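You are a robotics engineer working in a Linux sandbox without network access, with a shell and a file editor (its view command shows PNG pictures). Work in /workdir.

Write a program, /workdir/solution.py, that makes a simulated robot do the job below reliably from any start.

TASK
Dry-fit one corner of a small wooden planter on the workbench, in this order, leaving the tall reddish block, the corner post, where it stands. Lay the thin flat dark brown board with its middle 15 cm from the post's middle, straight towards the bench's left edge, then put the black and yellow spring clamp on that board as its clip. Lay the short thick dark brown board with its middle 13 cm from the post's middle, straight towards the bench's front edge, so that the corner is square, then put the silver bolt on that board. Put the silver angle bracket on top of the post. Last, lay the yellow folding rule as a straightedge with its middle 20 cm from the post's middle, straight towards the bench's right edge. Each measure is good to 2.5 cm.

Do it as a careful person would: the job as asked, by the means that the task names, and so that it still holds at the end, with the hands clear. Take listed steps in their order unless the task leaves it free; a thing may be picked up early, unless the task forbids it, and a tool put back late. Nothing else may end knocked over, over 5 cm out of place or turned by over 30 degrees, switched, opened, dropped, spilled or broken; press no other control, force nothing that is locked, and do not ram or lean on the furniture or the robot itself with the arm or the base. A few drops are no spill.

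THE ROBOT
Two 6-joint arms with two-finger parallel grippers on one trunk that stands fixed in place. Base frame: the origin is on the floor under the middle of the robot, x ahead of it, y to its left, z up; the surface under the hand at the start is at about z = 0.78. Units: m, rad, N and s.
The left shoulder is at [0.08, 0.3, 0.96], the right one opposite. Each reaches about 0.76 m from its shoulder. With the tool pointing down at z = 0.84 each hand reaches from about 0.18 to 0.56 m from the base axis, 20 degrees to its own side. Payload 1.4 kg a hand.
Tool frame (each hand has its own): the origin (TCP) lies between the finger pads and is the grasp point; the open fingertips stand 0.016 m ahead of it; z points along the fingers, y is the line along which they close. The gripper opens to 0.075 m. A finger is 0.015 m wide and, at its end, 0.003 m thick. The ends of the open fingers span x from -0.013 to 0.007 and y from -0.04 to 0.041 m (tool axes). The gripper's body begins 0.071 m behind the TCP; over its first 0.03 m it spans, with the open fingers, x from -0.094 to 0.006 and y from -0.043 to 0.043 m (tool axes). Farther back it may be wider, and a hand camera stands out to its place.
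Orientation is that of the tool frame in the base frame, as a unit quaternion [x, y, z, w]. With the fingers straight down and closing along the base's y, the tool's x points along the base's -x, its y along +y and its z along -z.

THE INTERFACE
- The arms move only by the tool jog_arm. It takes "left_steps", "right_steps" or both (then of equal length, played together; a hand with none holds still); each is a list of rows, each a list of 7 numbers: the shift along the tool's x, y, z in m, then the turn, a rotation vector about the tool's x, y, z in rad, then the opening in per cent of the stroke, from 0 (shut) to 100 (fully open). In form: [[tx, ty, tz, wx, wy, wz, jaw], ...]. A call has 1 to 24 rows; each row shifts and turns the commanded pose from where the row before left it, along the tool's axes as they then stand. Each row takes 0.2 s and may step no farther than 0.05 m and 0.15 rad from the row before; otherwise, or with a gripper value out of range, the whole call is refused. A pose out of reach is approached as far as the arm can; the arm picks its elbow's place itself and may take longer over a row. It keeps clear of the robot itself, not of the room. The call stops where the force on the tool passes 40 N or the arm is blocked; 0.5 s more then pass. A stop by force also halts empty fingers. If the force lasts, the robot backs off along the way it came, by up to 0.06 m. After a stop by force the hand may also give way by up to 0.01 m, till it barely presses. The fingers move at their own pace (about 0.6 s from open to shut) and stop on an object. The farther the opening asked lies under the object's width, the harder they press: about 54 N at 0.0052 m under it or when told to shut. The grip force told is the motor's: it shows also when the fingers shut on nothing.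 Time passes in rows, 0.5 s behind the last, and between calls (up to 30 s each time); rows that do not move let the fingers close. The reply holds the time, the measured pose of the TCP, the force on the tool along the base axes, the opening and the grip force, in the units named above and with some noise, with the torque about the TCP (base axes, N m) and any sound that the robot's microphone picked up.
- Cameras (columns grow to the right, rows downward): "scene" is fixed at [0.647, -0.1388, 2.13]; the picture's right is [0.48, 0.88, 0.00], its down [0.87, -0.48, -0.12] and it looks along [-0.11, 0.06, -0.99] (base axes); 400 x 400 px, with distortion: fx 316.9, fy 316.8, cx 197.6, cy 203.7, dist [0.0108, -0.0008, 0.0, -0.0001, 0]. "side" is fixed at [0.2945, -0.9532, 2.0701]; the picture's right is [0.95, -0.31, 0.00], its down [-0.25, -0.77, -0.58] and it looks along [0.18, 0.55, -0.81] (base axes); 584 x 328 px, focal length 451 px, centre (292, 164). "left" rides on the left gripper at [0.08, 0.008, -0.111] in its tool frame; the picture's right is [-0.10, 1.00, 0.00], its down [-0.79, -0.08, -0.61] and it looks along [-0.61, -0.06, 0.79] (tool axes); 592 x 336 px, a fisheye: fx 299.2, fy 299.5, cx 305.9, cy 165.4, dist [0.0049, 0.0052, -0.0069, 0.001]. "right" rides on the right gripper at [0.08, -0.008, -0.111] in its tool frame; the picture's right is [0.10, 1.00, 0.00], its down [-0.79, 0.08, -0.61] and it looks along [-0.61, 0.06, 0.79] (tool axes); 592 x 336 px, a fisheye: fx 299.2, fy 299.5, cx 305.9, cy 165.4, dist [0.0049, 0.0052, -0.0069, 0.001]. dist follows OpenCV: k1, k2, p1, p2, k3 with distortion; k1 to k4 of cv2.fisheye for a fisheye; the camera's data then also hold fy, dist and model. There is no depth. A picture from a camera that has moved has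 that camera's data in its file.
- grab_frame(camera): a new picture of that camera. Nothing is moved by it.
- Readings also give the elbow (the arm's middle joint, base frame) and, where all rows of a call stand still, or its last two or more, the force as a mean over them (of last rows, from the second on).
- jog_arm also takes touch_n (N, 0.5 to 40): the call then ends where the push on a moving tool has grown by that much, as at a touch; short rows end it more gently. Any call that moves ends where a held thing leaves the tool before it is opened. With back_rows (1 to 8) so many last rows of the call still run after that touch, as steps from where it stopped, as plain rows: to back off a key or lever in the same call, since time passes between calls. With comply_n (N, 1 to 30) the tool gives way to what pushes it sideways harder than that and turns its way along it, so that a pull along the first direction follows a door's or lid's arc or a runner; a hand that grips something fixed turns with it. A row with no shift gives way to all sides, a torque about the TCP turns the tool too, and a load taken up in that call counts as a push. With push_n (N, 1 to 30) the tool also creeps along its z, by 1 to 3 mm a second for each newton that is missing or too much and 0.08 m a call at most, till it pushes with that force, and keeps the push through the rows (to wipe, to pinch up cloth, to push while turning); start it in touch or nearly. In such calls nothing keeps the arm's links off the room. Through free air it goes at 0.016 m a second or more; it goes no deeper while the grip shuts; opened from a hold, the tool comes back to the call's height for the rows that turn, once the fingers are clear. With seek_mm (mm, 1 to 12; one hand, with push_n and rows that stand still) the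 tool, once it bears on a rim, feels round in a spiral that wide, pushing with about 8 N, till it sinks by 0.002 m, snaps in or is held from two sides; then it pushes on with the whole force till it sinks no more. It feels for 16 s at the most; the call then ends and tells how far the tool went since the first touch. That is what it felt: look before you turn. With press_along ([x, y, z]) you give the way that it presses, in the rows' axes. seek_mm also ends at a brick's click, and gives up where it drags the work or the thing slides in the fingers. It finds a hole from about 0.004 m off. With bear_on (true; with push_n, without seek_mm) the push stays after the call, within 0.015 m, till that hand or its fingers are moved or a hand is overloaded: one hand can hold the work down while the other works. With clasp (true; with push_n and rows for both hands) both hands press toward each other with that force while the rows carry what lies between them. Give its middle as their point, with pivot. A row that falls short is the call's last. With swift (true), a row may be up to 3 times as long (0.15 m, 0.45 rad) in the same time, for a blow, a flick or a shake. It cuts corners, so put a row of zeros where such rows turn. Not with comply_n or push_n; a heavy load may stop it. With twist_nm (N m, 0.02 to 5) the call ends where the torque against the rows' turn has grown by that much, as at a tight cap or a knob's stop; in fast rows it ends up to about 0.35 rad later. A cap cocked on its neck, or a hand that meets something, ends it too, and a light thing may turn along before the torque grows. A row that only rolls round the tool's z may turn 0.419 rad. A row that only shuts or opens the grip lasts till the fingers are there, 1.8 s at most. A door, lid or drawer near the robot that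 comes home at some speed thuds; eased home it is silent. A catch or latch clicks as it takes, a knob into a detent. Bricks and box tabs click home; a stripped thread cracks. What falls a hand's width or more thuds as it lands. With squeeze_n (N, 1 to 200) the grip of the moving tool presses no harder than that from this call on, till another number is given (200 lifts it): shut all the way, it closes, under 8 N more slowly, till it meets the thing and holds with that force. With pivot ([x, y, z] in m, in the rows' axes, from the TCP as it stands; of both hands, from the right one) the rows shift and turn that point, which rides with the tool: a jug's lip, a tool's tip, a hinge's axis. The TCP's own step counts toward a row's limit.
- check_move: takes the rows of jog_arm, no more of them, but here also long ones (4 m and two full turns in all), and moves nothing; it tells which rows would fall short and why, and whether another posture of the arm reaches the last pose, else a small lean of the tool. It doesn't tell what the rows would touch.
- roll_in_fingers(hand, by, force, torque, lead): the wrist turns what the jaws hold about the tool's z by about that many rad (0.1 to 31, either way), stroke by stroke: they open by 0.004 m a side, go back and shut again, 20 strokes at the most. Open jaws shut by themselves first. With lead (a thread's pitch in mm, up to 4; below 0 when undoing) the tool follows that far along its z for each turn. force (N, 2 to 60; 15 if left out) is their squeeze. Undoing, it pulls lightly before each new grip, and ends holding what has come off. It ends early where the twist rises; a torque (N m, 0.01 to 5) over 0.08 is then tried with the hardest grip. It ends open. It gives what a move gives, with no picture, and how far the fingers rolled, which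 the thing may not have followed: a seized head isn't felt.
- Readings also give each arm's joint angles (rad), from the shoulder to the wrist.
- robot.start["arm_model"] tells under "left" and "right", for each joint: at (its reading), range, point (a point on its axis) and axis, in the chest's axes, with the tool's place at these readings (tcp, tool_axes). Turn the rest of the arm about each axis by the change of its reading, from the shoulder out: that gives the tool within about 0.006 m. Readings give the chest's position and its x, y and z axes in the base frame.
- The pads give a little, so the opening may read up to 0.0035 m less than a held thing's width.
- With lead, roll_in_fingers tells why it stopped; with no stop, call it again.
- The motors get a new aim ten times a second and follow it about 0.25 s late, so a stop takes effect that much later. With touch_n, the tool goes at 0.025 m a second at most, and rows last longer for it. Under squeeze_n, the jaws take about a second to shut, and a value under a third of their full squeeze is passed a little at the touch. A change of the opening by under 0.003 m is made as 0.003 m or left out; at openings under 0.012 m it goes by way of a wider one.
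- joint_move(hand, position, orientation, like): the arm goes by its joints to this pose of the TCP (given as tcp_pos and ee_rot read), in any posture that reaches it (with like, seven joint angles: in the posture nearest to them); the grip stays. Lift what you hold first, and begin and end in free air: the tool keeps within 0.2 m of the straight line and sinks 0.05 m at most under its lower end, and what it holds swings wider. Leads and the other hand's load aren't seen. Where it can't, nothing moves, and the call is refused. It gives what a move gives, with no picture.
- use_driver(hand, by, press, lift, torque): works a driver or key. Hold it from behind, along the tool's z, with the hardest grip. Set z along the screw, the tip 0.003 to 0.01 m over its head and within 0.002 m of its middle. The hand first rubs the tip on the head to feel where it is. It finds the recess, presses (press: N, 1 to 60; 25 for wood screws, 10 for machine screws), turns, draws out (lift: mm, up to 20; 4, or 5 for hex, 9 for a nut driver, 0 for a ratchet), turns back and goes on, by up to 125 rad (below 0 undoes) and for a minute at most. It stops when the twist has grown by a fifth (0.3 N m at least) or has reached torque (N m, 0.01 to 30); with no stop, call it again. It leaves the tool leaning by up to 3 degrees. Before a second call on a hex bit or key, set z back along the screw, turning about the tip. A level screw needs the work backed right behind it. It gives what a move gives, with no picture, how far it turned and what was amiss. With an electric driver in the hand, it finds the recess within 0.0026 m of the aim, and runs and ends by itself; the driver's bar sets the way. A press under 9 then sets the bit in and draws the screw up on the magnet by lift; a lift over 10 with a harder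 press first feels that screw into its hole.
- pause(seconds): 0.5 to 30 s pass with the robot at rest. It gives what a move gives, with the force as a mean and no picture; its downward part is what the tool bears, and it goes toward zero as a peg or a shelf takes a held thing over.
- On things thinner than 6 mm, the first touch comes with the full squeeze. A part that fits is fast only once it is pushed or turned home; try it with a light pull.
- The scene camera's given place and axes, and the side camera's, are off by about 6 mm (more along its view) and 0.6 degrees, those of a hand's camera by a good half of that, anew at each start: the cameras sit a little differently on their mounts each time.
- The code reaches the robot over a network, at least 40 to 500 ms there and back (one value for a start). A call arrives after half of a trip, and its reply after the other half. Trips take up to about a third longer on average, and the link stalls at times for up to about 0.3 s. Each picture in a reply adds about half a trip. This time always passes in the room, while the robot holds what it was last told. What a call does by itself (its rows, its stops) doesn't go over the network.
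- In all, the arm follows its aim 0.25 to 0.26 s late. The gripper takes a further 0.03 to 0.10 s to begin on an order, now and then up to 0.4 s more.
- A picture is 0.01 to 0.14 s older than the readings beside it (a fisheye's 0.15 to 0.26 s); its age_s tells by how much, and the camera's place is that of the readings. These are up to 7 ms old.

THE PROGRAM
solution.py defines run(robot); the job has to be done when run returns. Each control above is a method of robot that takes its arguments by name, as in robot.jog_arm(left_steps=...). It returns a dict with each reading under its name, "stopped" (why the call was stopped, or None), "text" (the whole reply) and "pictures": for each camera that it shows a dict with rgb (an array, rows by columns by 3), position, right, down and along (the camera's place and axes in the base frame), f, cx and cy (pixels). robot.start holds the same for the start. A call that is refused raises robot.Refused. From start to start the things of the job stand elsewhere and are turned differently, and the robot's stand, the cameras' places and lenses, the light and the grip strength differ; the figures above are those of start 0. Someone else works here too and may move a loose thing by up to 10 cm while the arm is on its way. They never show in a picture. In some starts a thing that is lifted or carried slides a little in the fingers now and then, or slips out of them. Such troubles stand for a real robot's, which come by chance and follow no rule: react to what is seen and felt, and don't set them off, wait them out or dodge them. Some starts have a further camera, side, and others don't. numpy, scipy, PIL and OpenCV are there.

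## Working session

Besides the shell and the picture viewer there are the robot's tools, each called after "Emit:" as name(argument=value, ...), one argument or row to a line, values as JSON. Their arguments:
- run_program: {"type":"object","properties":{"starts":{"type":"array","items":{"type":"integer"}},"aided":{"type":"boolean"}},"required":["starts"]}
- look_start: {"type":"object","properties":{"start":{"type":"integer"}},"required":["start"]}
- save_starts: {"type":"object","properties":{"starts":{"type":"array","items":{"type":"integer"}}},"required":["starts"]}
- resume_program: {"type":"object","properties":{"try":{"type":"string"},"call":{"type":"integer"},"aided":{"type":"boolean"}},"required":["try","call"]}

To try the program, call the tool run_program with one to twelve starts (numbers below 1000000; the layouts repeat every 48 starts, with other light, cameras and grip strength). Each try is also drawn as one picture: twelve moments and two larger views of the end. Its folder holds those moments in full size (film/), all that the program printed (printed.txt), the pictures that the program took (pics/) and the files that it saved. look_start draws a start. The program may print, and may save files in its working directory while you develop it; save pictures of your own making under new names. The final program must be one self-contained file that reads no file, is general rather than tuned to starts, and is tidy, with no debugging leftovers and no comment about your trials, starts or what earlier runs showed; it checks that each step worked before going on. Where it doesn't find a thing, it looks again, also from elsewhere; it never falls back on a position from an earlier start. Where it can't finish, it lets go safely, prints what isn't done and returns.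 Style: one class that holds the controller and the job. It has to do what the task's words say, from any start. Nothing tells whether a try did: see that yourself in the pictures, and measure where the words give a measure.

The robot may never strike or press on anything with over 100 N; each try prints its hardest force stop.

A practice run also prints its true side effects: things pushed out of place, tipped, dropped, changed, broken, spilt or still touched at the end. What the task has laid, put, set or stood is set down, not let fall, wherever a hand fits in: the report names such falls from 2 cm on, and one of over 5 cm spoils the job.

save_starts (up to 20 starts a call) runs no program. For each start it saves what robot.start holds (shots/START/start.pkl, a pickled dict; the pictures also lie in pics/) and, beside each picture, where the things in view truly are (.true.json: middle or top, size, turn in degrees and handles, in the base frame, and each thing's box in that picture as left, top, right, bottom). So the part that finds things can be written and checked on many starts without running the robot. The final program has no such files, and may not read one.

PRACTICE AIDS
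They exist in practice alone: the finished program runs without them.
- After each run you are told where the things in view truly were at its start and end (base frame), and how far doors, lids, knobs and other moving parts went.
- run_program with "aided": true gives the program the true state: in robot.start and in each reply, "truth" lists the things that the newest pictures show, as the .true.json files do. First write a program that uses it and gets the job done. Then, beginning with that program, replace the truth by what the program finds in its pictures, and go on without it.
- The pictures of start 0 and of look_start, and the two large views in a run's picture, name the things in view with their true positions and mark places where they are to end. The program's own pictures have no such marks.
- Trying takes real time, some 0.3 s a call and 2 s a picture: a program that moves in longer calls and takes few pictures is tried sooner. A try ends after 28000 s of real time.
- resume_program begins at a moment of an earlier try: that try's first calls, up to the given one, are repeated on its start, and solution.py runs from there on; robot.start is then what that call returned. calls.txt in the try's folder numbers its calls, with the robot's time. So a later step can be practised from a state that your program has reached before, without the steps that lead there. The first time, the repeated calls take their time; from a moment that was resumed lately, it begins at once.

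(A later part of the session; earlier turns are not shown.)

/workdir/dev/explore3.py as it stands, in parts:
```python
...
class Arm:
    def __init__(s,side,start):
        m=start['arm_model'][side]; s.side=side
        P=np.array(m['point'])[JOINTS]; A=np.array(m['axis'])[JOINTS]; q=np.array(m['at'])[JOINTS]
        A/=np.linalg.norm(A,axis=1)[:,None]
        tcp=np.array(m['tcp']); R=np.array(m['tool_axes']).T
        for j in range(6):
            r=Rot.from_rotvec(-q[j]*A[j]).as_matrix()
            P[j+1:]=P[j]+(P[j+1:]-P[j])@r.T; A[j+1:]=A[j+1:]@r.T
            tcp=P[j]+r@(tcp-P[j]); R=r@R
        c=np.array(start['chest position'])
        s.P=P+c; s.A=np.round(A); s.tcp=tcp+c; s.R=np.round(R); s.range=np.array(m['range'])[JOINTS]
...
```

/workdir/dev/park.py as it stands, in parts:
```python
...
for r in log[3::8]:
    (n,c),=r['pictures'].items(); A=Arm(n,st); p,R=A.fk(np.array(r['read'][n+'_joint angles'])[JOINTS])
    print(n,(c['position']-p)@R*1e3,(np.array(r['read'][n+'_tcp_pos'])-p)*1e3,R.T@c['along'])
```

```bash
mkdir -p /workdir/src; cd /workdir/src; cat > 1_head.py <<'EOF'
"""Dry-fit one corner of a planter with a two-armed robot.

The overhead camera gives a map of the bench. Every picture of a hand camera is
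laid over that map, which tells where the hand truly is and calibrates the arm.
The things are found by fitting their outlines to the pictures, and every move
is planned against their shapes. After each step the bench is measured again.
"""
from itertools import combinations, product
from types import SimpleNamespace as Record

import cv2
import numpy as np
from scipy.spatial import ConvexHull
from scipy.spatial.transform import Rotation

SIDES = ("left", "right")
JOINTS = [0, 1, 3, 4, 5, 6]
BENCH_Z = 0.78
STROKE = 0.075
FINGERS_DOWN = np.diag([-1.0, 1.0, -1.0])

# Sections of a finger from its tip back: tool z, rearmost tool x, thickness.
FINGER = np.array([[0.016, -0.009, 0.003], [0.0, -0.020, 0.005], [-0.012, -0.027, 0.007],
                   [-0.025, -0.035, 0.0105], [-0.04, -0.055, 0.0165], [-0.054, -0.094, 0.023],
                   [-0.068, -0.094, 0.0235]])
FINGER_FRONT = 0.006

# The map of the bench: its first cell, the size of a cell and the number of cells.
MAP_ORIGIN, MAP_CELL, MAP_SHAPE = np.array([0.2, -0.66]), 0.002, (400, 680)

# The calibration vector: the overhead camera's error (x, y, turn, scale), then for each
# arm its joints' offsets, its camera's seat and the play of its joints in this posture.
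OFFSET = {"left": slice(4, 10), "right": slice(22, 28)}
SEAT = {"left": slice(10, 16), "right": slice(28, 34)}
PLAY = {"left": slice(16, 22), "right": slice(34, 40)}
ARM_SPREAD = [0.02, 0.012, 0.012, 0.055, 0.02, 0.04] + [0.003] * 3 + [0.005] * 3 + [0.007] * 6
SPREAD = np.array([0.014, 0.014, 0.012, 0.008] + ARM_SPREAD * 2)

# Colour classes, and the planes of a picture's feature stack that hold them.
WALNUT, CHERRY, YELLOW, BLACK, SILVER = range(5)


def frame(position, rotation=np.eye(3)):
    position, rotation = np.asarray(position, float), np.asarray(rotation, float)
    pose = np.zeros(np.broadcast_shapes(position.shape[:-1], rotation.shape[:-2]) + (4, 4))
    pose[..., :3, :3], pose[..., :3, 3], pose[..., 3, 3] = rotation, position, 1.0
    return pose


def turn(axis, angle):
    angle = np.asarray(angle, float)
    vectors = angle.reshape(-1, 1) * np.asarray(axis, float)
    return Rotation.from_rotvec(vectors).as_matrix().reshape(angle.shape + (3, 3))


def flat_pose(x, y, z, yaw):
    x, y, z, yaw = np.broadcast_arrays(x, y, z, yaw)
    return frame(np.stack([x, y, z], -1), turn([0, 0, 1], yaw))


def tool_axes(yaw, tilt=0.0, lean=0.0):
    """Fingers down, leant along the way they close, tilted ahead, then turned."""
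    return turn([0, 0, 1], yaw) @ turn([0, -1, 0], tilt) @ turn([1, 0, 0], lean) @ FINGERS_DOWN


def yaw_of(pose):
    return np.arctan2(pose[..., 1, 0], pose[..., 0, 0])


def inverse(pose):
    rotation = np.swapaxes(pose[..., :3, :3], -1, -2)
    return frame(-(rotation @ pose[..., :3, 3:])[..., 0], rotation)


def carry(pose, points):
    """Points (n, 3) in the frames of one or many poses."""
    return np.asarray(points) @ np.swapaxes(pose[..., :3, :3], -1, -2) + pose[..., None, :3, 3]


def shifted(pose, shift):
    return frame(pose[..., :3, 3] + shift, pose[..., :3, :3])


def nudged(pose, change):
    return frame(pose[:3, 3] + change[:3], Rotation.from_rotvec(change[3:]).as_matrix() @ pose[:3, :3])


def change_between(first, second):
    rotation = Rotation.from_matrix(second[:3, :3] @ first[:3, :3].T)
    return np.r_[second[:3, 3] - first[:3, 3], rotation.as_rotvec()]


def unit(vectors):
    return vectors / (np.linalg.norm(vectors, axis=-1, keepdims=True) + 1e-12)


def ramp(value, zero, one):
    return np.clip((value - zero) / (one - zero), 0.0, 1.0)


def blur(image, sigma, sigma_along=None):
    return cv2.GaussianBlur(image, (0, 0), sigma_along or sigma, sigmaY=sigma)


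def sample(image, pixels):
    flat = np.asarray(pixels, np.float32).reshape(-1, pixels.shape[-2], 2)
    values = cv2.remap(image, flat, None, cv2.INTER_LINEAR)
    return values.reshape(pixels.shape[:-1] + image.shape[2:])


def block(x, y, z):
    return np.array(list(product(x, y, z)), float)


def rod(start, end, half_width, half_height, sides=8):
    """Corners of a level prism between two points."""
    across = unit(np.cross(np.subtract(end, start), [0, 0, 1.0]))
    angles = (np.arange(sides) + (0.5 if sides % 4 == 0 else 0.0)) * 2 * np.pi / sides
    ring = np.outer(np.cos(angles), across) * half_width + np.outer(np.sin(angles), [0, 0, half_height])
    return np.vstack([ring + start, ring + end])


EOF
cat > 3_arm.py <<'EOF'
    # ------------------------------------------------------------------ kinematics

    def build_arm(self, side):
        """The arm's joints at zero readings, and its camera's place on the tool."""
        start = self.robot.start
        model = start["arm_model"][side]
        points = np.array(model["point"])[JOINTS] + start["chest position"]
        axes = unit(np.array(model["axis"])[JOINTS])
        tool = frame(np.add(model["tcp"], start["chest position"]), np.transpose(model["tool_axes"]))
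        for j, angle in enumerate(np.array(model["at"])[JOINTS]):
            rotation = turn(axes[j], -angle)
            undo = frame(points[j] - rotation @ points[j], rotation)
            points[j:], axes[j:], tool = carry(undo, points[j:]), axes[j:] @ rotation.T, undo @ tool
        tool[:3, :3] = np.round(tool[:3, :3])
        wrist = np.array([points[5, 0], points[4, 1], points[4, 2]])
        arm = Record(side=side, sign=1 if side == "left" else -1, points=points, axes=np.round(axes),
                     tool=tool, wrist=carry(inverse(tool), [wrist])[0],
                     limits=np.array(model["range"])[JOINTS], opening=STROKE, held=None)
        arm.aim = self.chain(arm, self.read_joints(arm))[0]
        arm.camera = inverse(arm.aim) @ self.given_pose(start["pictures"][side])
        return arm

    @staticmethod
    def chain(arm, joints):
        """The tool's pose and the joints' places for one or many postures."""
        pose, places = frame(np.zeros(joints.shape[:-1] + (3,))), []
        for j in range(6):
            places.append(carry(pose, arm.points[j:j + 1]))
            rotation = turn(arm.axes[j], joints[..., j])
            pose = pose @ frame(arm.points[j] - rotation @ arm.points[j], rotation)
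        return pose @ arm.tool, np.concatenate(places, -2)

    def solve(self, arm, poses):
        """Postures for tool poses, and how much reach is left (below zero: out of reach)."""
        x_axis, z_axis = poses[..., :3, 0], poses[..., :3, 2]
        base, shoulder, elbow, bend_point, hand_point = arm.points[:5]
        wrist = carry(poses, [arm.wrist])[..., 0, :] - [base[0], base[1], shoulder[2]]
        heading = np.arctan2(wrist[..., 1], wrist[..., 0])
        outward = np.stack([np.cos(heading), np.sin(heading), 0 * heading], -1)
        pitch = np.arctan2((z_axis * outward).sum(-1), z_axis[..., 2]) % (2 * np.pi)
        link = hand_point[2] - bend_point[2]
        out = (wrist * outward).sum(-1) - (shoulder - base)[0] - link * np.sin(pitch)
        up = wrist[..., 2] - link * np.cos(pitch)
        upper, lower = np.linalg.norm(elbow - shoulder), np.linalg.norm(bend_point - elbow)
        span = np.hypot(out, up)
        bend = np.arccos(np.clip((span ** 2 - upper ** 2 - lower ** 2) / (2 * upper * lower), -1, 1))
        raised = np.arctan2(out, up) - np.arctan2(lower * np.sin(bend), upper + lower * np.cos(bend))
        folded = bend + np.arctan2(*(bend_point - elbow)[[0, 2]] * [-1, 1])
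        swing = np.arcsin(np.clip(np.cross(outward, z_axis)[..., 2], -1, 1))
        pivot = outward * np.cos(pitch)[..., None] - np.sin(pitch)[..., None] * [0, 0, 1]
        roll = np.arctan2((np.cross(pivot, x_axis) * z_axis).sum(-1), (pivot * x_axis).sum(-1))
        joints = np.stack([-arm.sign * heading, raised, folded, pitch - raised - folded,
                           np.pi / 2 + arm.sign * swing, -arm.sign * roll], -1)
        return joints, np.minimum(upper + lower - span, 0.1 * self.joint_room(arm, joints))

    def joint_room(self, arm, joints):
        """How far the postures are from the nearest stop that the motors keep to."""
        read = joints - self.calibration[OFFSET[arm.side]]
        return np.minimum(read - arm.limits[:, 0], arm.limits[:, 1] - read).min(-1)

    def read_joints(self, arm):
        return np.array(self.reply[arm.side + "_joint angles"])[JOINTS]

    def joint_error(self, arm, calibration=None):
        calibration = self.calibration if calibration is None else calibration
        return calibration[OFFSET[arm.side]] + calibration[PLAY[arm.side]]

    def posture(self, arm):
        return self.read_joints(arm) + self.joint_error(arm)

    def tool_pose(self, arm):
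        return self.chain(arm, self.posture(arm))[0]

    def grip_width(self, arm):
        return self.reply[arm.side + "_grip_width"]

    # ------------------------------------------------------------------ motion

    def rows_through(self, arm, aims):
        """Rows that take the arm's aim through these poses."""
        rows = []
        for aim in aims:
            step = inverse(arm.aim) @ aim
            rows.append([*step[:3, 3], *Rotation.from_matrix(step[:3, :3]).as_rotvec(),
                         float(np.clip(100 * arm.opening / STROKE, 0, 100))])
            arm.aim = aim
        return [[float(value) for value in row] for row in rows]

    def jog(self, aims, **options):
        """Play a list of aims for each side given. Returns why it was stopped, or None."""
        count = max(len(path) for path in aims.values())
        rows = {side + "_steps": self.rows_through(self.arms[side], list(path) + [path[-1]] * (count - len(path)))
                for side, path in aims.items()}
        for first in range(0, count, 24):
            self.reply = self.robot.jog_arm(**{key: value[first:first + 24] for key, value in rows.items()}, **options)
            if self.reply["stopped"]:
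                break
        for side in aims:
            arm = self.arms[side]
            read = self.chain(arm, self.read_joints(arm))[0]
            if self.reply["stopped"] or np.linalg.norm(read[:3, 3] - arm.aim[:3, 3]) > 0.03:
                arm.aim = read
        return self.reply["stopped"]

    def aims_along(self, arm, postures, pace):
        """Aims along a joint path that start and end gently and go at most `pace` m a row."""
        postures = np.array(postures) - self.calibration[OFFSET[arm.side]]
        postures[0] = self.solve(arm, arm.aim)[0]
        fine = np.vstack([np.linspace(a, b, 60) for a, b in zip(postures, postures[1:])])
        poses = self.chain(arm, fine)[0]
        steps = inverse(poses[:-1]) @ poses[1:]
        rows = np.maximum(np.linalg.norm(steps[:, :3, 3], axis=1) / pace,
                          Rotation.from_matrix(steps[:, :3, :3]).magnitude() / 0.135)
        rows = np.r_[0, np.cumsum(rows + 1e-9)]
        count = int(np.ceil(rows[-1])) + 2
        weights = np.minimum(np.minimum(np.arange(count) + 1, count - np.arange(count)) / 2, 1)
        marks = np.cumsum(weights) / weights.sum() * rows[-1]
        aims = self.chain(arm, np.stack([np.interp(marks, rows, column) for column in fine.T], -1))[0]
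        miss = change_between(poses[0], arm.aim)
        return [nudged(aim, miss * (1 - mark / marks[-1])) for aim, mark in zip(aims, marks)]

    def follow(self, paths, pace=0.035):
        """Take arms along joint paths, given by side."""
        for side in paths:
            play = PLAY[side]
            self.calibration[play], self.doubt[play], self.doubt[:, play] = 0, 0, 0
            self.doubt[play, play] = np.diag(SPREAD[play] ** 2)
        return self.jog({side: self.aims_along(self.arms[side], path, pace) for side, path in paths.items()})

    def glide(self, arm, goal, pace=0.015, **options):
        """Move the tool straight from where it is to a pose near by."""
        wanted = self.chain(arm, self.solve(arm, goal)[0] - self.joint_error(arm))[0]
        change = change_between(self.chain(arm, self.read_joints(arm))[0], wanted)
        count = int(max(np.linalg.norm(change[:3]) / pace, np.linalg.norm(change[3:]) / 0.08)) + 1
        return self.jog({arm.side: [nudged(arm.aim, change * (k + 1) / count) for k in range(count)]}, **options)

    def settle(self, arm, goal, tolerance=0.002, **options):
        """Glide to a pose, and again while the soft joints leave the tool short of it."""
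        for _ in range(3):
            stopped = self.glide(arm, goal, **options)
            if stopped or np.linalg.norm(self.tool_pose(arm)[:3, 3] - goal[:3, 3]) < tolerance:
                break
        return stopped

    def set_fingers(self, arm, opening, **options):
        arm.opening = opening
        return self.jog({arm.side: [arm.aim]}, **options)

EOF
cat > 4_cam.py <<'EOF'
    # ------------------------------------------------------------------ cameras

    @staticmethod
    def given_pose(picture):
        left, _, right = np.linalg.svd(np.c_[picture["right"], picture["down"], picture["along"]])
        return frame(picture["position"], left @ right)

    @staticmethod
    def make_view(picture, pose):
        return Record(pose=pose, rgb=picture["rgb"].astype(np.float32), fisheye=picture.get("model") == "fisheye",
                      focal=np.array([picture["f"], picture.get("fy", picture["f"])]),
                      centre=np.array([picture["cx"], picture["cy"]]),
                      bend=np.asarray(picture.get("dist", np.zeros(4))),
                      seen=np.pad(np.ones(np.subtract(picture["rgb"].shape[:2], 4), np.float32), 2))

    @staticmethod
    def project(view, points):
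        local = (np.asarray(points, np.float32) - view.pose[:3, 3].astype(np.float32)) @ view.pose[:3, :3].astype(np.float32)
        radius, k = np.hypot(local[..., 0], local[..., 1]) + np.float32(1e-9), view.bend.astype(np.float32)
        if view.fisheye:
            angle = np.arctan2(radius, local[..., 2])
            square = np.minimum(angle * angle, 2)
            scale = angle * (1 + square * (k[0] + square * (k[1] + square * (k[2] + square * k[3])))) / radius
        else:
            square = np.minimum((radius / local[..., 2]) ** 2, 2)
            scale = (1 + square * (k[0] + square * k[1])) / local[..., 2]
        return local[..., :2] * scale[..., None] * view.focal.astype(np.float32) + view.centre.astype(np.float32)

    def blot(self, mask, view, points, margin):
        """Clear the picture of a convex body from a mask."""
        middles = (points[:, None] + points[None]).reshape(-1, 3) / 2 if view.fisheye else points
        ahead = middles[unit(middles - view.pose[:3, 3]) @ view.pose[:3, 2] > 0.05]
        if len(ahead) > 2:
            outline = cv2.convexHull(np.int32(np.round(self.project(view, ahead))))
            cv2.fillConvexPoly(mask, outline, 0)
            cv2.polylines(mask, [outline], True, 0, 2 * margin + 1)

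    @staticmethod
    def finger_corners(sign, opening):
        """The corners of one finger's sections in the tool frame."""
        return np.array([block((rear, FINGER_FRONT), sign * (opening / 2 + np.array([0, thick])), (z,))
                         for z, rear, thick in FINGER])

    def hide_hand(self, view, arm):
        tool, opening = view.pose @ inverse(self.camera_seat(arm)), self.grip_width(arm)
        for sign in (-1, 1):
            sections = self.finger_corners(sign, opening)
            for near, far in zip(sections, sections[1:]):
                self.blot(view.seen, view, carry(tool, np.vstack([near, far])), 3)
        reach = opening / 2 + 0.024
        self.blot(view.seen, view, carry(tool, block((-0.09, 0.007), (-reach, 0, reach), (-0.063, -0.1))), 3)
        rows, columns = np.indices(view.seen.shape)
        view.seen[np.hypot(columns - view.centre[0], rows - view.centre[1]) > 1.02 * view.focal[0]] = 0

    def hide_arm(self, view, arm):
        centres, radii = self.arm_spheres(arm, self.posture(arm), STROKE)
        sizes = (radii + 0.015) * view.focal[0] / np.linalg.norm(centres - view.pose[:3, 3], axis=1)
        for pixel, size in zip(self.project(view, centres), sizes):
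            cv2.circle(view.seen, (int(pixel[0]), int(pixel[1])), int(size) + 1, 0, -1)

    def camera_seat(self, arm, calibration=None):
        calibration = self.calibration if calibration is None else calibration
        return nudged(arm.camera, calibration[SEAT[arm.side]])

    def find_seat(self, arm, picture):
        """Find how the camera sits on the hand from the outline of the open fingers."""
        view = self.make_view(picture, self.camera_seat(arm))
        z = np.linspace(0.015, -0.05, 40)
        rear, thick = (np.interp(-z, -FINGER[:, 0], FINGER[:, column]) for column in (1, 2))
        half, lines = self.grip_width(arm) / 2, []
        for sign in (-1, 1):
            outer = np.c_[0 * z + FINGER_FRONT, sign * (half + thick), z]
            tip = np.linspace(outer[0], [rear[0], sign * half, z[0]], 8) + [0, 0, 0.001]
            inner = np.c_[rear, 0 * z + sign * half, z][:24]
            lines += [(outer, [0, sign * 6e-4, 0]), (tip, [0, 0, 9e-4]), (inner, [0, -sign * 6e-4, 0])]
        points = np.vstack([line for line, _ in lines])
        outward = np.vstack([np.tile(way, (len(line), 1)) for line, way in lines])
        warmth = blur(np.log(view.rgb + 8) @ np.float32([1.5, 0, -1]), 1.0)
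        best = np.zeros(3)
        for step, count in ((0.0012, 9), (0.0004, 4)):
            shifts = best + block(*[np.arange(-count, count + 1) * step] * 3)
            outside, inside = (sample(warmth, self.project(view, points + way * outward - shifts[:, None]))
                               for way in (2, -2))
            score = np.tanh((outside - inside) / 0.3).mean(1)
            best = shifts[score.argmax()]
        if score.max() > 0.4:
            slope = np.eye(len(SPREAD))[SEAT[arm.side]][:3]
            gain = self.doubt @ slope.T @ np.linalg.inv(slope @ self.doubt @ slope.T + np.eye(3) * 0.0009 ** 2)
            self.calibration += gain @ best
            self.doubt -= gain @ slope @ self.doubt
        return score.max() > 0.4

    # ------------------------------------------------------------------ calibration

    @staticmethod
    def as_mapped(pose, error):
        """A camera's pose in a map that is shifted, turned and scaled by this error."""
        middle, rotation = np.array([0.55, 0.0, BENCH_Z]), turn([0, 0, 1], error[2])
        position = middle + (1 + error[3]) * rotation @ (pose[:3, 3] - middle) + [error[0], error[1], 0]
        return frame(position, rotation @ pose[:3, :3])

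    def camera_pose(self, arm, calibration):
        tool = self.chain(arm, self.read_joints(arm) + self.joint_error(arm, calibration))[0]
        return self.as_mapped(tool @ self.camera_seat(arm, calibration), calibration[:4])

    def bench_texture(self, view, window):
        """The bare bench as a view shows it, on a window of the map's cells, and where it shows."""
        bare, cells = view.seen.copy(), self.cells[window]
        for thing in self.bodies():
            for box in thing.shape.boxes:
                self.blot(bare, view, carry(thing.pose, block(*(box + [[-0.006], [0.006]]).T)), 2)
        pixels = self.project(view, cells)
        grey = np.log(view.rgb @ np.float32([0.3, 0.5, 0.2]) + 8)
        shown = (sample(bare, pixels) > 0.99) & self.on_bench(cells, 0.008)
        if view.fisheye:
            grey, rays = blur(grey, 0.9), cells - view.pose[:3, 3]
            shown &= (rays ** 2).sum(-1) < 0.005 * view.focal[0] * -rays[..., 2]
        return cv2.remap(grey, pixels, None, cv2.INTER_CUBIC), shown.astype(np.float32)

    @staticmethod
    def grain(grey, shown, scale):
        """The texture at one scale, freed of the light, with marks across the grain stressed."""
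        def mean(image, *sigma):
            return blur(image * shown, *sigma) / (blur(shown, *sigma) + 1e-4)

        detail = mean(grey, scale) - mean(grey, 4 * scale)
        detail -= 0.6 * mean(detail, 0.3, 8 * scale)
        detail /= np.sqrt(mean(detail * detail, 8 * scale) + 0.003 ** 2)
        return 2.5 * np.tanh(detail / 2.5) * shown

    @staticmethod
    def bench_slope(pose, points):
        """How the bench points seen by a camera move with a change of its pose."""
        rays = points - pose[:3, 3]
        slope = np.concatenate([np.tile(np.eye(3), (len(rays), 1, 1)),
                                np.cross(np.eye(3), rays[:, None]).transpose(0, 2, 1)], 2)
        return slope[:, :2] - rays[:, :2, None] / rays[:, 2, None, None] * slope[:, 2:]

    def search_pose(self, view, window, doubt):
        """The likely change of a camera's pose that lays its picture best over the map."""
        seen = self.grain(*self.bench_texture(view, window), 1.6)[::2, ::2]
        known = cv2.copyMakeBorder(self.grain(self.map.grey[window], self.map.shown[window], 1.6)[::2, ::2],
                                   8, 8, 8, 8, cv2.BORDER_CONSTANT)
        corner, cell = self.cells[window][0, 0], 2 * MAP_CELL

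        def rays_to_cells(pose):
            x, y, height = pose[:3, 3] - corner
            return np.array([[0, -height, y], [-height, 0, x], [0, 0, cell]]) @ pose[:3, :3]

        best, best_change = -np.inf, np.zeros(6)
        for change in self.random.multivariate_normal(np.zeros(6), doubt, 400):
            warp = rays_to_cells(nudged(view.pose, change)) @ np.linalg.inv(rays_to_cells(view.pose))
            laid = cv2.warpPerspective(seen, warp, seen.shape[::-1])
            _, score, _, (column, row) = cv2.minMaxLoc(cv2.matchTemplate(known, laid, cv2.TM_CCORR))
            score /= np.sqrt((laid * laid).sum() + 1)
            if score > best:
                best, best_change = score, change + np.r_[cell * (row - 8), cell * (column - 8), 0, 0, 0, 0]
        return best_change

    def align(self, view, window, doubt, change):
        """Refine a change of a camera's pose. Returns it, its weight and the pictures' likeness."""
        start, prior, weight, likeness = view.pose, np.linalg.inv(doubt), np.zeros((6, 6)), 0.0
        for scale in (2.6, 2.6, 2.0, 1.5, 1.5, 1.5):
            moved = Record(**{**vars(view), "pose": nudged(start, change)})
            grey, shown = self.bench_texture(moved, window)
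            shown *= self.map.shown[window]
            inner = cv2.erode(shown, np.ones((5, 5))) > 0
            if inner.sum() < 1200:
                return change, weight, 0.0
            layers = self.grain(grey, shown, scale), self.grain(self.map.grey[window], shown, scale)
            slope = self.bench_slope(moved.pose, self.cells[window][inner])
            seen, known = (np.einsum("in,nij->nj", np.array(np.gradient(layer, MAP_CELL))[:, inner], slope)
                           for layer in layers)
            misfit, both = (layers[0] - layers[1])[inner], (seen + known) / 2
            trust = 1 / (misfit.var() * 8 * np.pi * scale ** 2)
            values, vectors = np.linalg.eigh(seen.T @ known + known.T @ seen)
            weight = trust * (0.4 * vectors * np.maximum(values, 0) @ vectors.T + 0.2 * both.T @ both)
            change = change + np.linalg.solve(weight + prior, trust * both.T @ misfit - prior @ change)
            likeness = np.corrcoef(layers[0][inner], layers[1][inner])[0, 1]
        return change, weight, likeness

    def register(self, arm, view):
        """Lay a hand's picture over the map, and let the calibration learn from it."""
        slope = np.array([change_between(view.pose, self.camera_pose(arm, self.calibration + 1e-5 * step))
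                          for step in np.eye(len(SPREAD))]).T / 1e-5
        doubt = slope @ self.doubt @ slope.T + np.eye(6) * 1e-7
        rows, columns = np.nonzero(self.bench_texture(view, np.s_[::4, ::4])[1])
        if len(rows) < 100:
            return False
        window = np.s_[max(4 * rows.min() - 16, 0):4 * rows.max() + 16,
                       max(4 * columns.min() - 16, 0):4 * columns.max() + 16]
        change, weight, likeness = self.align(view, window, doubt, np.zeros(6))
        if likeness < 0.6 and np.trace(doubt[3:, 3:]) > 0.025 ** 2:
            change, weight, likeness = self.align(view, window, doubt, self.search_pose(view, window, doubt))
        strangeness = change @ np.linalg.solve(doubt, change)
        if likeness < 0.45 or strangeness > 45:
            return False
        view.pose, gain = nudged(view.pose, change), self.doubt @ slope.T @ np.linalg.inv(doubt)
        for _ in range(3):
            self.calibration += gain @ change_between(self.camera_pose(arm, self.calibration), view.pose)
        self.doubt -= gain @ (doubt - np.linalg.inv(np.linalg.inv(doubt) + weight / 1.5)) @ gain.T
        return True

    def look(self, arm):
        """A picture of a hand's camera, with the camera's true pose."""
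        self.reply = self.robot.pause(seconds=0.5)
        picture = self.robot.grab_frame(camera=arm.side)["pictures"][arm.side]
        view = self.make_view(picture, self.camera_pose(arm, self.calibration))
        self.hide_hand(view, arm)
        if arm.held:
            arm.held.pose = self.tool_pose(arm) @ arm.grasp
        view.registered = self.register(arm, view)
        self.add_colours(view)
        return view

EOF
```

```text
(no output)
```

```bash
cd /workdir/src; cat > 2_shapes.py <<'EOF'
def plank(length, width, height, colour):
    """The parts of a plain block, and its grips: a point, the way to close, the width."""
    spots = np.linspace(-1, 1, 9) * min(length / 2 - 0.014, 0.066)
    grips = [((x, 0, 0), way, span) for x in spots for way, span in (((0, 1, 0), width), ((0, 0, 1), height))]
    return [(block(*np.outer([length, width, height], [-0.5, 0.5])), colour)], grips


def spring_clamp():
    parts = [(block((0.058, 0.078), (-0.008, 0.008), (-0.01, 0.01)), YELLOW)]
    for sign in (-1, 1):
        spine = [(0.066, 0.012 * sign, 0), (0.046, 0.019 * sign, 0), (0.008, 0.02 * sign, 0), (-0.024, 0.028 * sign, 0)]
        parts += [(rod(start, end, 0.0075, 0.0125), BLACK) for start, end in zip(spine, spine[1:])]
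        parts.append((rod((-0.024, 0.0355 * sign, 0), (-0.07, 0.041 * sign, 0), 0.007, 0.0135), YELLOW))
    return parts, [((0.018, 0, 0), (0, 1, 0), 0.053)]


def bolt():
    parts = [(rod((-0.029, 0, 0), (-0.021, 0, 0), 0.0098, 0.0098, 6), SILVER),
             (rod((-0.021, 0, -0.0005), (0.029, 0, -0.003), 0.0056, 0.0056), SILVER)]
    return parts, [((-0.003, 0, -0.0015), (0, 1, 0), 0.011), ((0, 0, -0.002), (1, 0, 0), 0.058)]


def angle_bracket():
    parts = [(block((-0.03, 0.03), (-0.02, 0.02), (0, 0.003)), SILVER),
             (block((-0.03, -0.027), (-0.02, 0.02), (0, 0.06)), SILVER)]
    grips = [((-0.0285, 0, 0.042), (1, 0, 0), 0.003), ((0.012, 0, 0.0015), (0, 0, 1), 0.003),
             ((-0.0285, 0, 0.036), (0, 1, 0), 0.04), ((-0.0285, 0, 0.012), (0, 1, 0), 0.04)]
    return parts, grips


# Each thing's parts and grips, and the rotation vectors of the ways in which it may lie.
AS_IS, ON_SIDE, AS_ROOF = (0, 0, 0), (np.pi / 2, 0, 0), (0, 3 * np.pi / 4, 0)
MODELS = {
    "post": (plank(0.1, 0.08, 0.13, CHERRY), [AS_IS]),
    "thin board": (plank(0.16, 0.06, 0.02, WALNUT), [AS_IS, ON_SIDE]),
    "thick board": (plank(0.11, 0.05, 0.04, WALNUT), [AS_IS, ON_SIDE]),
    "rule": (plank(0.233, 0.017, 0.034, YELLOW), [AS_IS, ON_SIDE]),
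    "clamp": (spring_clamp(), [AS_IS]),
    "bracket": (angle_bracket(), [AS_IS, ON_SIDE, AS_ROOF]),
    "bolt": (bolt(), [AS_IS]),
}

# The job in its order. A thing goes on another one, or on the bench at an offset from the
# post (ahead, to the left) with its length along that offset.
STEPS = {"thin board": (0.0, 0.15), "clamp": "thin board", "thick board": (-0.13, 0.0),
         "bolt": "thick board", "bracket": "post", "rule": (0.0, -0.2)}


class Setback(Exception):
    """A move didn't go as planned, so the bench has to be looked at again."""


class PlanterCorner:
    """The controller and the job."""

    def __init__(self, robot):
        self.robot, self.reply = robot, robot.start
        self.random = np.random.default_rng(0)
        self.calibration, self.doubt = np.zeros(len(SPREAD)), np.diag(SPREAD ** 2)
        self.arms = {side: self.build_arm(side) for side in SIDES}
        self.things = {name: Record(name=name, pose=None, shape=None, score=0.0, views=[],
                                    shapes=[self.build_shape(*model, way) for way in ways])
                       for name, (model, ways) in MODELS.items()}
        rows, columns = np.indices(MAP_SHAPE) * MAP_CELL
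        self.cells = np.dstack([rows + MAP_ORIGIN[0], columns + MAP_ORIGIN[1], 0 * rows + BENCH_Z])
        self.overhead = self.given_pose(robot.start["pictures"]["scene"])
        self.bench = self.scene = self.map = None
        self.clutter = []

    # ------------------------------------------------------------------ shapes

    def build_shape(self, parts, grips, way):
        """A thing lying one way, with its origin under its middle."""
        rotation = Rotation.from_rotvec(way).as_matrix()
        corners = np.vstack([part for part, _ in parts]) @ rotation.T
        low, high = corners.min(0), corners.max(0)
        move = frame([*-(low + high)[:2] / 2, -low[2]], rotation)
        parts = [(carry(move, part), colour) for part, colour in parts]
        shape = Record(parts=parts, size=high - low, edges=self.edge_samples(parts),
                       boxes=np.array([[part.min(0), part.max(0)] for part, _ in parts]),
                       period=np.pi if len(parts) == 1 else 2 * np.pi)
        shape.skin = shape.edges.points[::2]
        shape.grasps = self.build_grasps(shape, [(carry(move, [point])[0], rotation @ closing, width)
                                                 for point, closing, width in grips])
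        return shape

    @staticmethod
    def edge_samples(parts):
        """Points along the parts' edges, with the faces that meet there."""
        hulls, found = [ConvexHull(part) for part, _ in parts], []
        spacing = np.clip(np.ptp(np.vstack([part for part, _ in parts]), axis=0).max() / 18, 0.003, 0.008)
        for hull, (part, colour) in zip(hulls, parts):
            for face, neighbours in enumerate(hull.neighbors):
                for other in neighbours[neighbours > face]:
                    first, second = hull.equations[[face, other], :3]
                    if first @ second > 0.99:
                        continue
                    start, end = part[np.intersect1d(hull.simplices[face], hull.simplices[other])]
                    length = np.linalg.norm(end - start)
                    count = int(np.ceil(length / spacing))
                    for point in start + np.outer((np.arange(count) + 0.5) / count, end - start):
                        if not any((rest.equations @ [*point, 1]).max() < 0.001 for rest in hulls if rest is not hull):
                            found.append((point, (end - start) / count, first, second, colour))
        return Record(**dict(zip(("points", "steps", "first", "second", "colours"), map(np.array, zip(*found)))))

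    def build_grasps(self, shape, grips):
        """Tool poses in the thing's frame that close level on it."""
        found = []
        for (point, closing, width), flip, tilt in product(grips, (0, np.pi), np.radians(np.arange(-24, 61, 6))):
            if abs(closing[2]) > 0.1 or width > 0.065:
                continue
            axes = tool_axes(np.arctan2(closing[1], closing[0]) - np.pi / 2 + flip, tilt)
            floor = np.clip(0.25 * point[2] - 0.0005, 0.001, 0.004) + 0.0075 * abs(np.sin(tilt))
            beyond = min(0.016, (point[2] - floor) / np.cos(tilt))
            pose = frame(point + axes @ [0.0015, 0, beyond - FINGER[0, 0]], axes)
            opening = min(width + 0.03, STROKE)
            hand = carry(pose, self.hand_points(opening))
            if beyond > 0 and hand[:, 2].min() > 0 and self.distance(shape.boxes, hand).min() > 0.003:
                cost = 1.5 * (tilt - 0.1) ** 2 + (np.hypot(*point[:2]) / 0.05) ** 2 + 0.8 * (width > 0.055)
                found.append((pose, point, width, opening, cost))
        return Record(**dict(zip(("poses", "points", "widths", "openings", "costs"), map(np.array, zip(*found)))))

    @staticmethod
    def hand_points(opening):
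        """Points on the fingers, the gripper's body and the camera, in the tool frame."""
        depths = np.array([0.016, 0.008, 0, -0.012, -0.025, -0.04, -0.054, -0.068])
        rears, thicknesses = (np.interp(-depths, -FINGER[:, 0], FINGER[:, column]) for column in (1, 2))
        points = [block(np.linspace(rear, FINGER_FRONT, int((FINGER_FRONT - rear) / 0.02) + 2),
                        np.outer([-1, 1], [opening / 2, opening / 2 + thick]).ravel(), (z,))
                  for z, rear, thick in zip(depths, rears, thicknesses)]
        points.append(block(np.linspace(-0.096, 0.006, 5), np.linspace(-0.043, 0.043, 4), (-0.07, -0.097)))
        points.append(block((0.07, 0.1), (-0.022, 0.022), (-0.105, -0.138)))
        points.append(block((0.02, 0.045), (0,), (-0.12,)))
        return np.vstack(points)

    def arm_spheres(self, arm, joints, opening):
        """Spheres that cover an arm from its elbow on, the wrist's first."""
        tool, places = self.chain(arm, joints)
        wrist = carry(tool, [arm.wrist + [0, 0, 0.045], arm.wrist])
        shares = np.linspace(0, 1, 6)[:, None]
        forearm = places[..., 3:4, :] * (1 - shares) + places[..., 2:3, :] * shares
        hand = carry(tool, self.hand_points(opening))
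        radii = np.r_[0.04, 0.05, 0.05, [0.045] * 5, np.zeros(hand.shape[-2])]
        return np.concatenate([wrist, forearm, hand], -2), radii

    @staticmethod
    def distance(boxes, points):
        """How far points lie outside the nearest of some boxes."""
        nearest = np.inf
        for low, high in boxes:
            x, y, z = (np.maximum(low[k] - points[..., k], points[..., k] - high[k]) for k in range(3))
            outside = np.sqrt(np.maximum(x, 0) ** 2 + np.maximum(y, 0) ** 2 + np.maximum(z, 0) ** 2)
            nearest = np.minimum(nearest, outside + np.minimum(np.maximum(np.maximum(x, y), z), 0))
        return nearest

    def clearance(self, points, bodies, radii=0.0):
        """For each of many sets of points, the gap to the nearest body, up to 6 cm."""
        gaps = np.full(len(points), 0.06)
        low, high = (points - np.reshape(radii, (-1, 1))).min(1), (points + np.reshape(radii, (-1, 1))).max(1)
        for body in bodies:
            corners = carry(body.pose, block(*np.c_[body.shape.boxes[:, 0].min(0), body.shape.boxes[:, 1].max(0)]))
            near = np.maximum(corners.min(0) - high, low - corners.max(0)).max(1) < gaps
            if near.any():
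                local = (points[near] - body.pose[:3, 3]) @ body.pose[:3, :3]
                gaps[near] = np.minimum(gaps[near], (self.distance(body.shape.boxes, local) - radii).min(1))
        return gaps

    @staticmethod
    def crate(pose, low, high):
        return Record(name="obstacle", pose=pose, shape=Record(boxes=np.array([[low, high]], float)))

    def bodies(self, *left_out):
        return [thing for thing in self.things.values()
                if thing.pose is not None and thing.name not in left_out] + self.clutter

    def on_bench(self, points, margin):
        low, high = self.bench
        return ((points[..., :2] > low + margin) & (points[..., :2] < high - margin)).all(-1)

EOF
cat > 6_path.py <<'EOF'
    # ------------------------------------------------------------------ paths

    def room_around(self, arm, postures, bodies):
        """For each posture, the gap between the arm with its load and all around it."""
        points, radii = self.arm_spheres(arm, postures, max(arm.opening, self.grip_width(arm)))
        if arm.held:
            load = carry(self.chain(arm, postures)[0] @ arm.grasp, arm.held.shape.skin)
            points, radii = np.concatenate([points, load], 1), np.r_[radii, np.zeros(load.shape[1])]
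        trunk = self.crate(np.eye(4), (-0.3, -0.37, 0), (0.11, 0.37, 0.93))
        gaps = self.clearance(points, bodies + [trunk], radii)
        beside = max(self.bench[1][1], 0.65) if self.bench else 0.65
        return np.min([gaps, (points[..., 2] - radii).min(1) - BENCH_Z,
                       beside - (np.abs(points[..., 1]) + radii).max(1)], 0)

    def find_path(self, arm, goal):
        """A short joint path to a posture that keeps clear of everything, or None."""
        bodies = self.bodies(arm.held.name if arm.held else None)
        ends = np.array([self.posture(arm), goal])
        end_poses = self.chain(arm, ends)[0]
        end_gaps = np.minimum(self.room_around(arm, ends, bodies), 0.02) - 0.004

        def clear(postures):
            places = self.chain(arm, postures)[0][:, None, :3, 3]
            wanted = (end_gaps + 0.2 * np.linalg.norm(places - end_poses[:, :3, 3], axis=2)).min(1)
            return self.room_around(arm, postures, bodies) >= np.minimum(wanted, 0.03)

        def joined(a, b):
            return clear(np.linspace(a, b, int(np.abs((b - a) * levers).max() / 0.012) + 3)).all()

        levers = np.array([0.55, 0.55, 0.35, 0.25, 0.2, 0.12])
        if joined(*ends):
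            return list(ends)
        for spread in (1.0, 2.0):
            shares = np.clip(self.random.uniform(-0.4, 1.4, (900, 1)), 0, 1)
            poses = self.chain(arm, ends[0] + shares * (ends[1] - ends[0]))[0]
            lifts = self.random.uniform([-0.07, -0.04, 0], [0.02, 0.04, 0.16], (900, 3)) * [spread, spread, 1]
            nodes, reach = self.solve(arm, shifted(poses, lifts * self.random.uniform(0.2, 1.3, (900, 1))))
            nodes[:, 3:] += self.random.normal(0, 0.12 * spread ** 2, (900, 3)) * (reach[:, None] < 0.002)
            nodes[:, 2:4] = np.clip(nodes[:, 2:4], [0.45, -1.35], [2.9, 1.35])
            nodes = nodes[(self.joint_room(arm, nodes) > 0.03) & (np.abs(nodes[:, 4] - np.pi / 2) < 1.25)]
            nodes = np.vstack([ends, nodes[clear(nodes)][:160]]) if len(nodes) else ends
            lengths = np.linalg.norm((nodes[:, None] - nodes) * levers, axis=2) + 0.02
            checked = set()
            for _ in range(500):
                before = dijkstra(lengths, indices=0, return_predecessors=True)[1]
                if before[1] < 0:
                    break
                route = [1]
                while route[0] != 0:
                    route.insert(0, before[route[0]])
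                for a, b in set(zip(route, route[1:])) - checked:
                    if not joined(nodes[a], nodes[b]):
                        lengths[a, b] = lengths[b, a] = 0
                        break
                    checked.add((a, b))
                else:
                    return list(nodes[route])
        return None

    def travel(self, arm, goal):
        """Take an arm to a posture, round whatever is in the way."""
        path = self.find_path(arm, goal)
        if path is None:
            raise Setback(f"no free way for the {arm.side} arm")
        stopped = self.follow({arm.side: path}, 0.025 if arm.held else 0.035)
        if stopped:
            raise Setback(f"the {arm.side} arm was stopped on its way: {stopped}")

    def rest_posture(self, arm):
        return np.array([-1.1, -0.2, 2.05, 1.25, np.pi / 2, 0.0]) + self.calibration[OFFSET[arm.side]]

    def park(self, arm):
        """Fold an arm aside, out of the overhead camera's way."""
        if np.abs(self.posture(arm) - self.rest_posture(arm)).max() > 0.1:
            self.travel(arm, self.rest_posture(arm))

    def viewpoints(self, arm, target, bodies):
        """Free postures in which an arm's camera has a point in plain view, the best first."""
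        yaw, tilt, span = block(np.radians(np.arange(-160, 161, 16)), np.radians(np.arange(-24, 43, 11)),
                                (0.2, 0.24, 0.29)).T
        axes = tool_axes(yaw, tilt)
        eyes = target - axes @ unit(np.array([-0.36, 0, 0.93])) * span[:, None]
        postures, reach = self.solve(arm, frame(eyes - axes @ arm.camera[:3, 3], axes))
        sight = target + np.linspace(0.15, 1, 18)[:, None] * (eyes - target)[:, None]
        free = ((reach > 0.006) & (self.clearance(sight, bodies) > 0.015)
                & (self.room_around(arm, postures, self.bodies()) > 0.03))
        order = np.argsort(2 * tilt ** 2 + 4 * span + 0.1 * np.abs(postures[:, 5]))
        return postures[order[free[order]]], eyes[order[free[order]]]

EOF
sed -i 's/^from scipy.spatial import ConvexHull/from scipy.sparse.csgraph import dijkstra\nfrom scipy.spatial import ConvexHull/' 1_head.py
cd ../dev; cat > logger.py <<'EOF'


class _Log:
    def __init__(s, robot):
        s.r, s.start, s.Refused, s.calls = robot, robot.start, robot.Refused, []
    def __getattr__(s, name):
        def call(**k):
            out = getattr(s.r, name)(**k)
            s.calls.append((name, k, out))
            return out
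        return call
    def save(s):
        import pickle
        pickle.dump((s.start, s.calls), open('log.pkl', 'wb'))
EOF
cat > collect.py <<'EOF'


def run(robot):
    robot = _Log(robot)
    try:
        job = PlanterCorner(robot)
        names = {'cherry block': 'post', 'spring clamp': 'clamp', 'angle bracket': 'bracket', 'folding rule': 'rule', 'bolt': 'bolt'}
        for t in robot.start['truth']:
            n = names.get(t['name'])
            if t['name'] == 'walnut offcut': n = 'thin board' if t['size'][0] > .13 else 'thick board'
            if n:
                th = job.things[n]; th.shape = th.shapes[0]; th.pose = flat_pose(*t['centre'][:2], .78, np.radians(t['yaw']))
            if t['name'] == 'peg holder': job.clutter.append(job.crate(flat_pose(*t['centre'][:2], .78, 0), (-.04, -.09, 0), (.04, .09, .1)))
        paths = {}
        for side, arm in job.arms.items():
            up = job.solve(arm, shifted(job.tool_pose(arm), [-0.03, 0, 0.07]))[0]
            paths[side] = [job.posture(arm), up, job.rest_posture(arm)]
        print(job.follow(paths))
        for k in range(2): robot.grab_frame(camera='scene')
        def shot(arm):
            job.reply = robot.pause(seconds=0.5); robot.grab_frame(camera=arm.side)
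        for side, arm in job.arms.items():
            for x, y, z, yaw, tilt in [(0.4, 0.28, 0.97, -10, 0), (0.47, 0.26, 0.975, -95, 5), (0.41, 0.1, 0.98, 55, 5), (0.52, 0.18, 0.98, -20, 24)]:
                q, reach = job.solve(arm, frame([x, y * arm.sign, z], tool_axes(np.radians(yaw) * arm.sign, np.radians(tilt))))
                if reach < 0.003: print('unreach', x, y, reach); continue
                job.travel(arm, q); shot(arm)
            for n in (['clamp'] if side == 'left' else ['bolt', 'bracket']):
                th = job.things[n]; target = th.pose[:3, 3] + [0, 0, th.shape.size[2] / 2]
                qs, eyes = job.viewpoints(arm, target, job.bodies(n))
                if len(qs) == 0: print('no view', n); continue
                job.travel(arm, qs[0]); shot(arm)
                far = np.linalg.norm(eyes - eyes[0], axis=1) > 0.07
                if far.any() and n == 'bracket': job.travel(arm, qs[far][0]); shot(arm)
            job.park(arm)
        robot.grab_frame(camera='scene')
    finally:
        robot.save()
EOF
cat ../src/[1-46]_*.py logger.py collect.py > ../solution.py; cd ..; python3 - <<'EOF'
import pickle,time,solution as S,numpy as np
class R: start=pickle.load(open('shots/0/start.pkl','rb'))
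t=time.time(); j=S.PlanterCorner(R); print(time.time()-t)
for n,t in j.things.items():
    for s in t.shapes: print(n,s.size.round(3),len(s.edges.points),len(getattr(s.grasps,'poses',[])))
print(len(j.hand_points(.05)))
for a in j.arms.values():
    q=np.array([.3,.5,1.5,.7,1.2,.5]); print(j.solve(a,j.chain(a,q)[0]), j.chain(a,j.rest_posture(a))[0][:3,3])
for s in range(0,36):
    R.start=pickle.load(open(f'shots/{s}/start.pkl','rb')); j.__init__(R) if s==0 else None; j.robot=R; j.reply=R.start; j.calibration[:]=0; j.doubt=np.diag(S.SPREAD**2); o=[]
    for n in S.SIDES:
        a=j.build_arm(n); ok=j.find_seat(a,R.start['pictures'][n]); o+=[*(j.calibration[S.SEAT[n]][:3]*1e3),ok]
    globals().setdefault('A',[]).append(o)
A=np.array(A); print(A.mean(0).round(2),A.std(0).round(2)); print(A[[7,3,22]].round(1))
EOF
```

```text
0.6126248836517334
post [0.1  0.08 0.13] 176 0
thin board [0.16 0.06 0.02] 124 234
thin board [0.16 0.02 0.06] 124 248
thick board [0.11 0.05 0.04] 136 234
thick board [0.11 0.04 0.05] 136 252
rule [0.233 0.017 0.034] 152 234
rule [0.233 0.034 0.017] 152 234
clamp [0.149 0.095 0.025] 446 0
bracket [0.06 0.04 0.06] 192 86
bracket [0.06 0.06 0.04] 188 46
bracket [0.085 0.04  0.045] 136 54
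bolt [0.058 0.02  0.017] 210 50
186
(array([0.29996851, 0.5001055 , 1.49983502, 0.70007055, 1.19998654,
       0.49996946]), np.float64(0.08358194475964259)) [0.14417263 0.46532309 0.96680669]
(array([0.29982849, 0.49976452, 1.50046665, 0.69982912, 1.19992671,
       0.49983363]), np.float64(0.08360608777893813)) [ 0.1441767  -0.46558061  0.96677911]
[-1.27  0.57  0.12  1.   -1.37 -0.35 -0.8   1.  ] [3.34 1.99 3.87 0.   2.54 2.3  2.92 0.  ]
[[-6.2  1.1  3.7  1.   0.4 -3.7 -3.7  1. ]
 [ 0.4  3.7 -2.9  1.  -0.4 -2.6 -3.7  1. ]
 [ 0.4 -1.1  0.4  1.  -0.7  2.9  0.7  1. ]]
```

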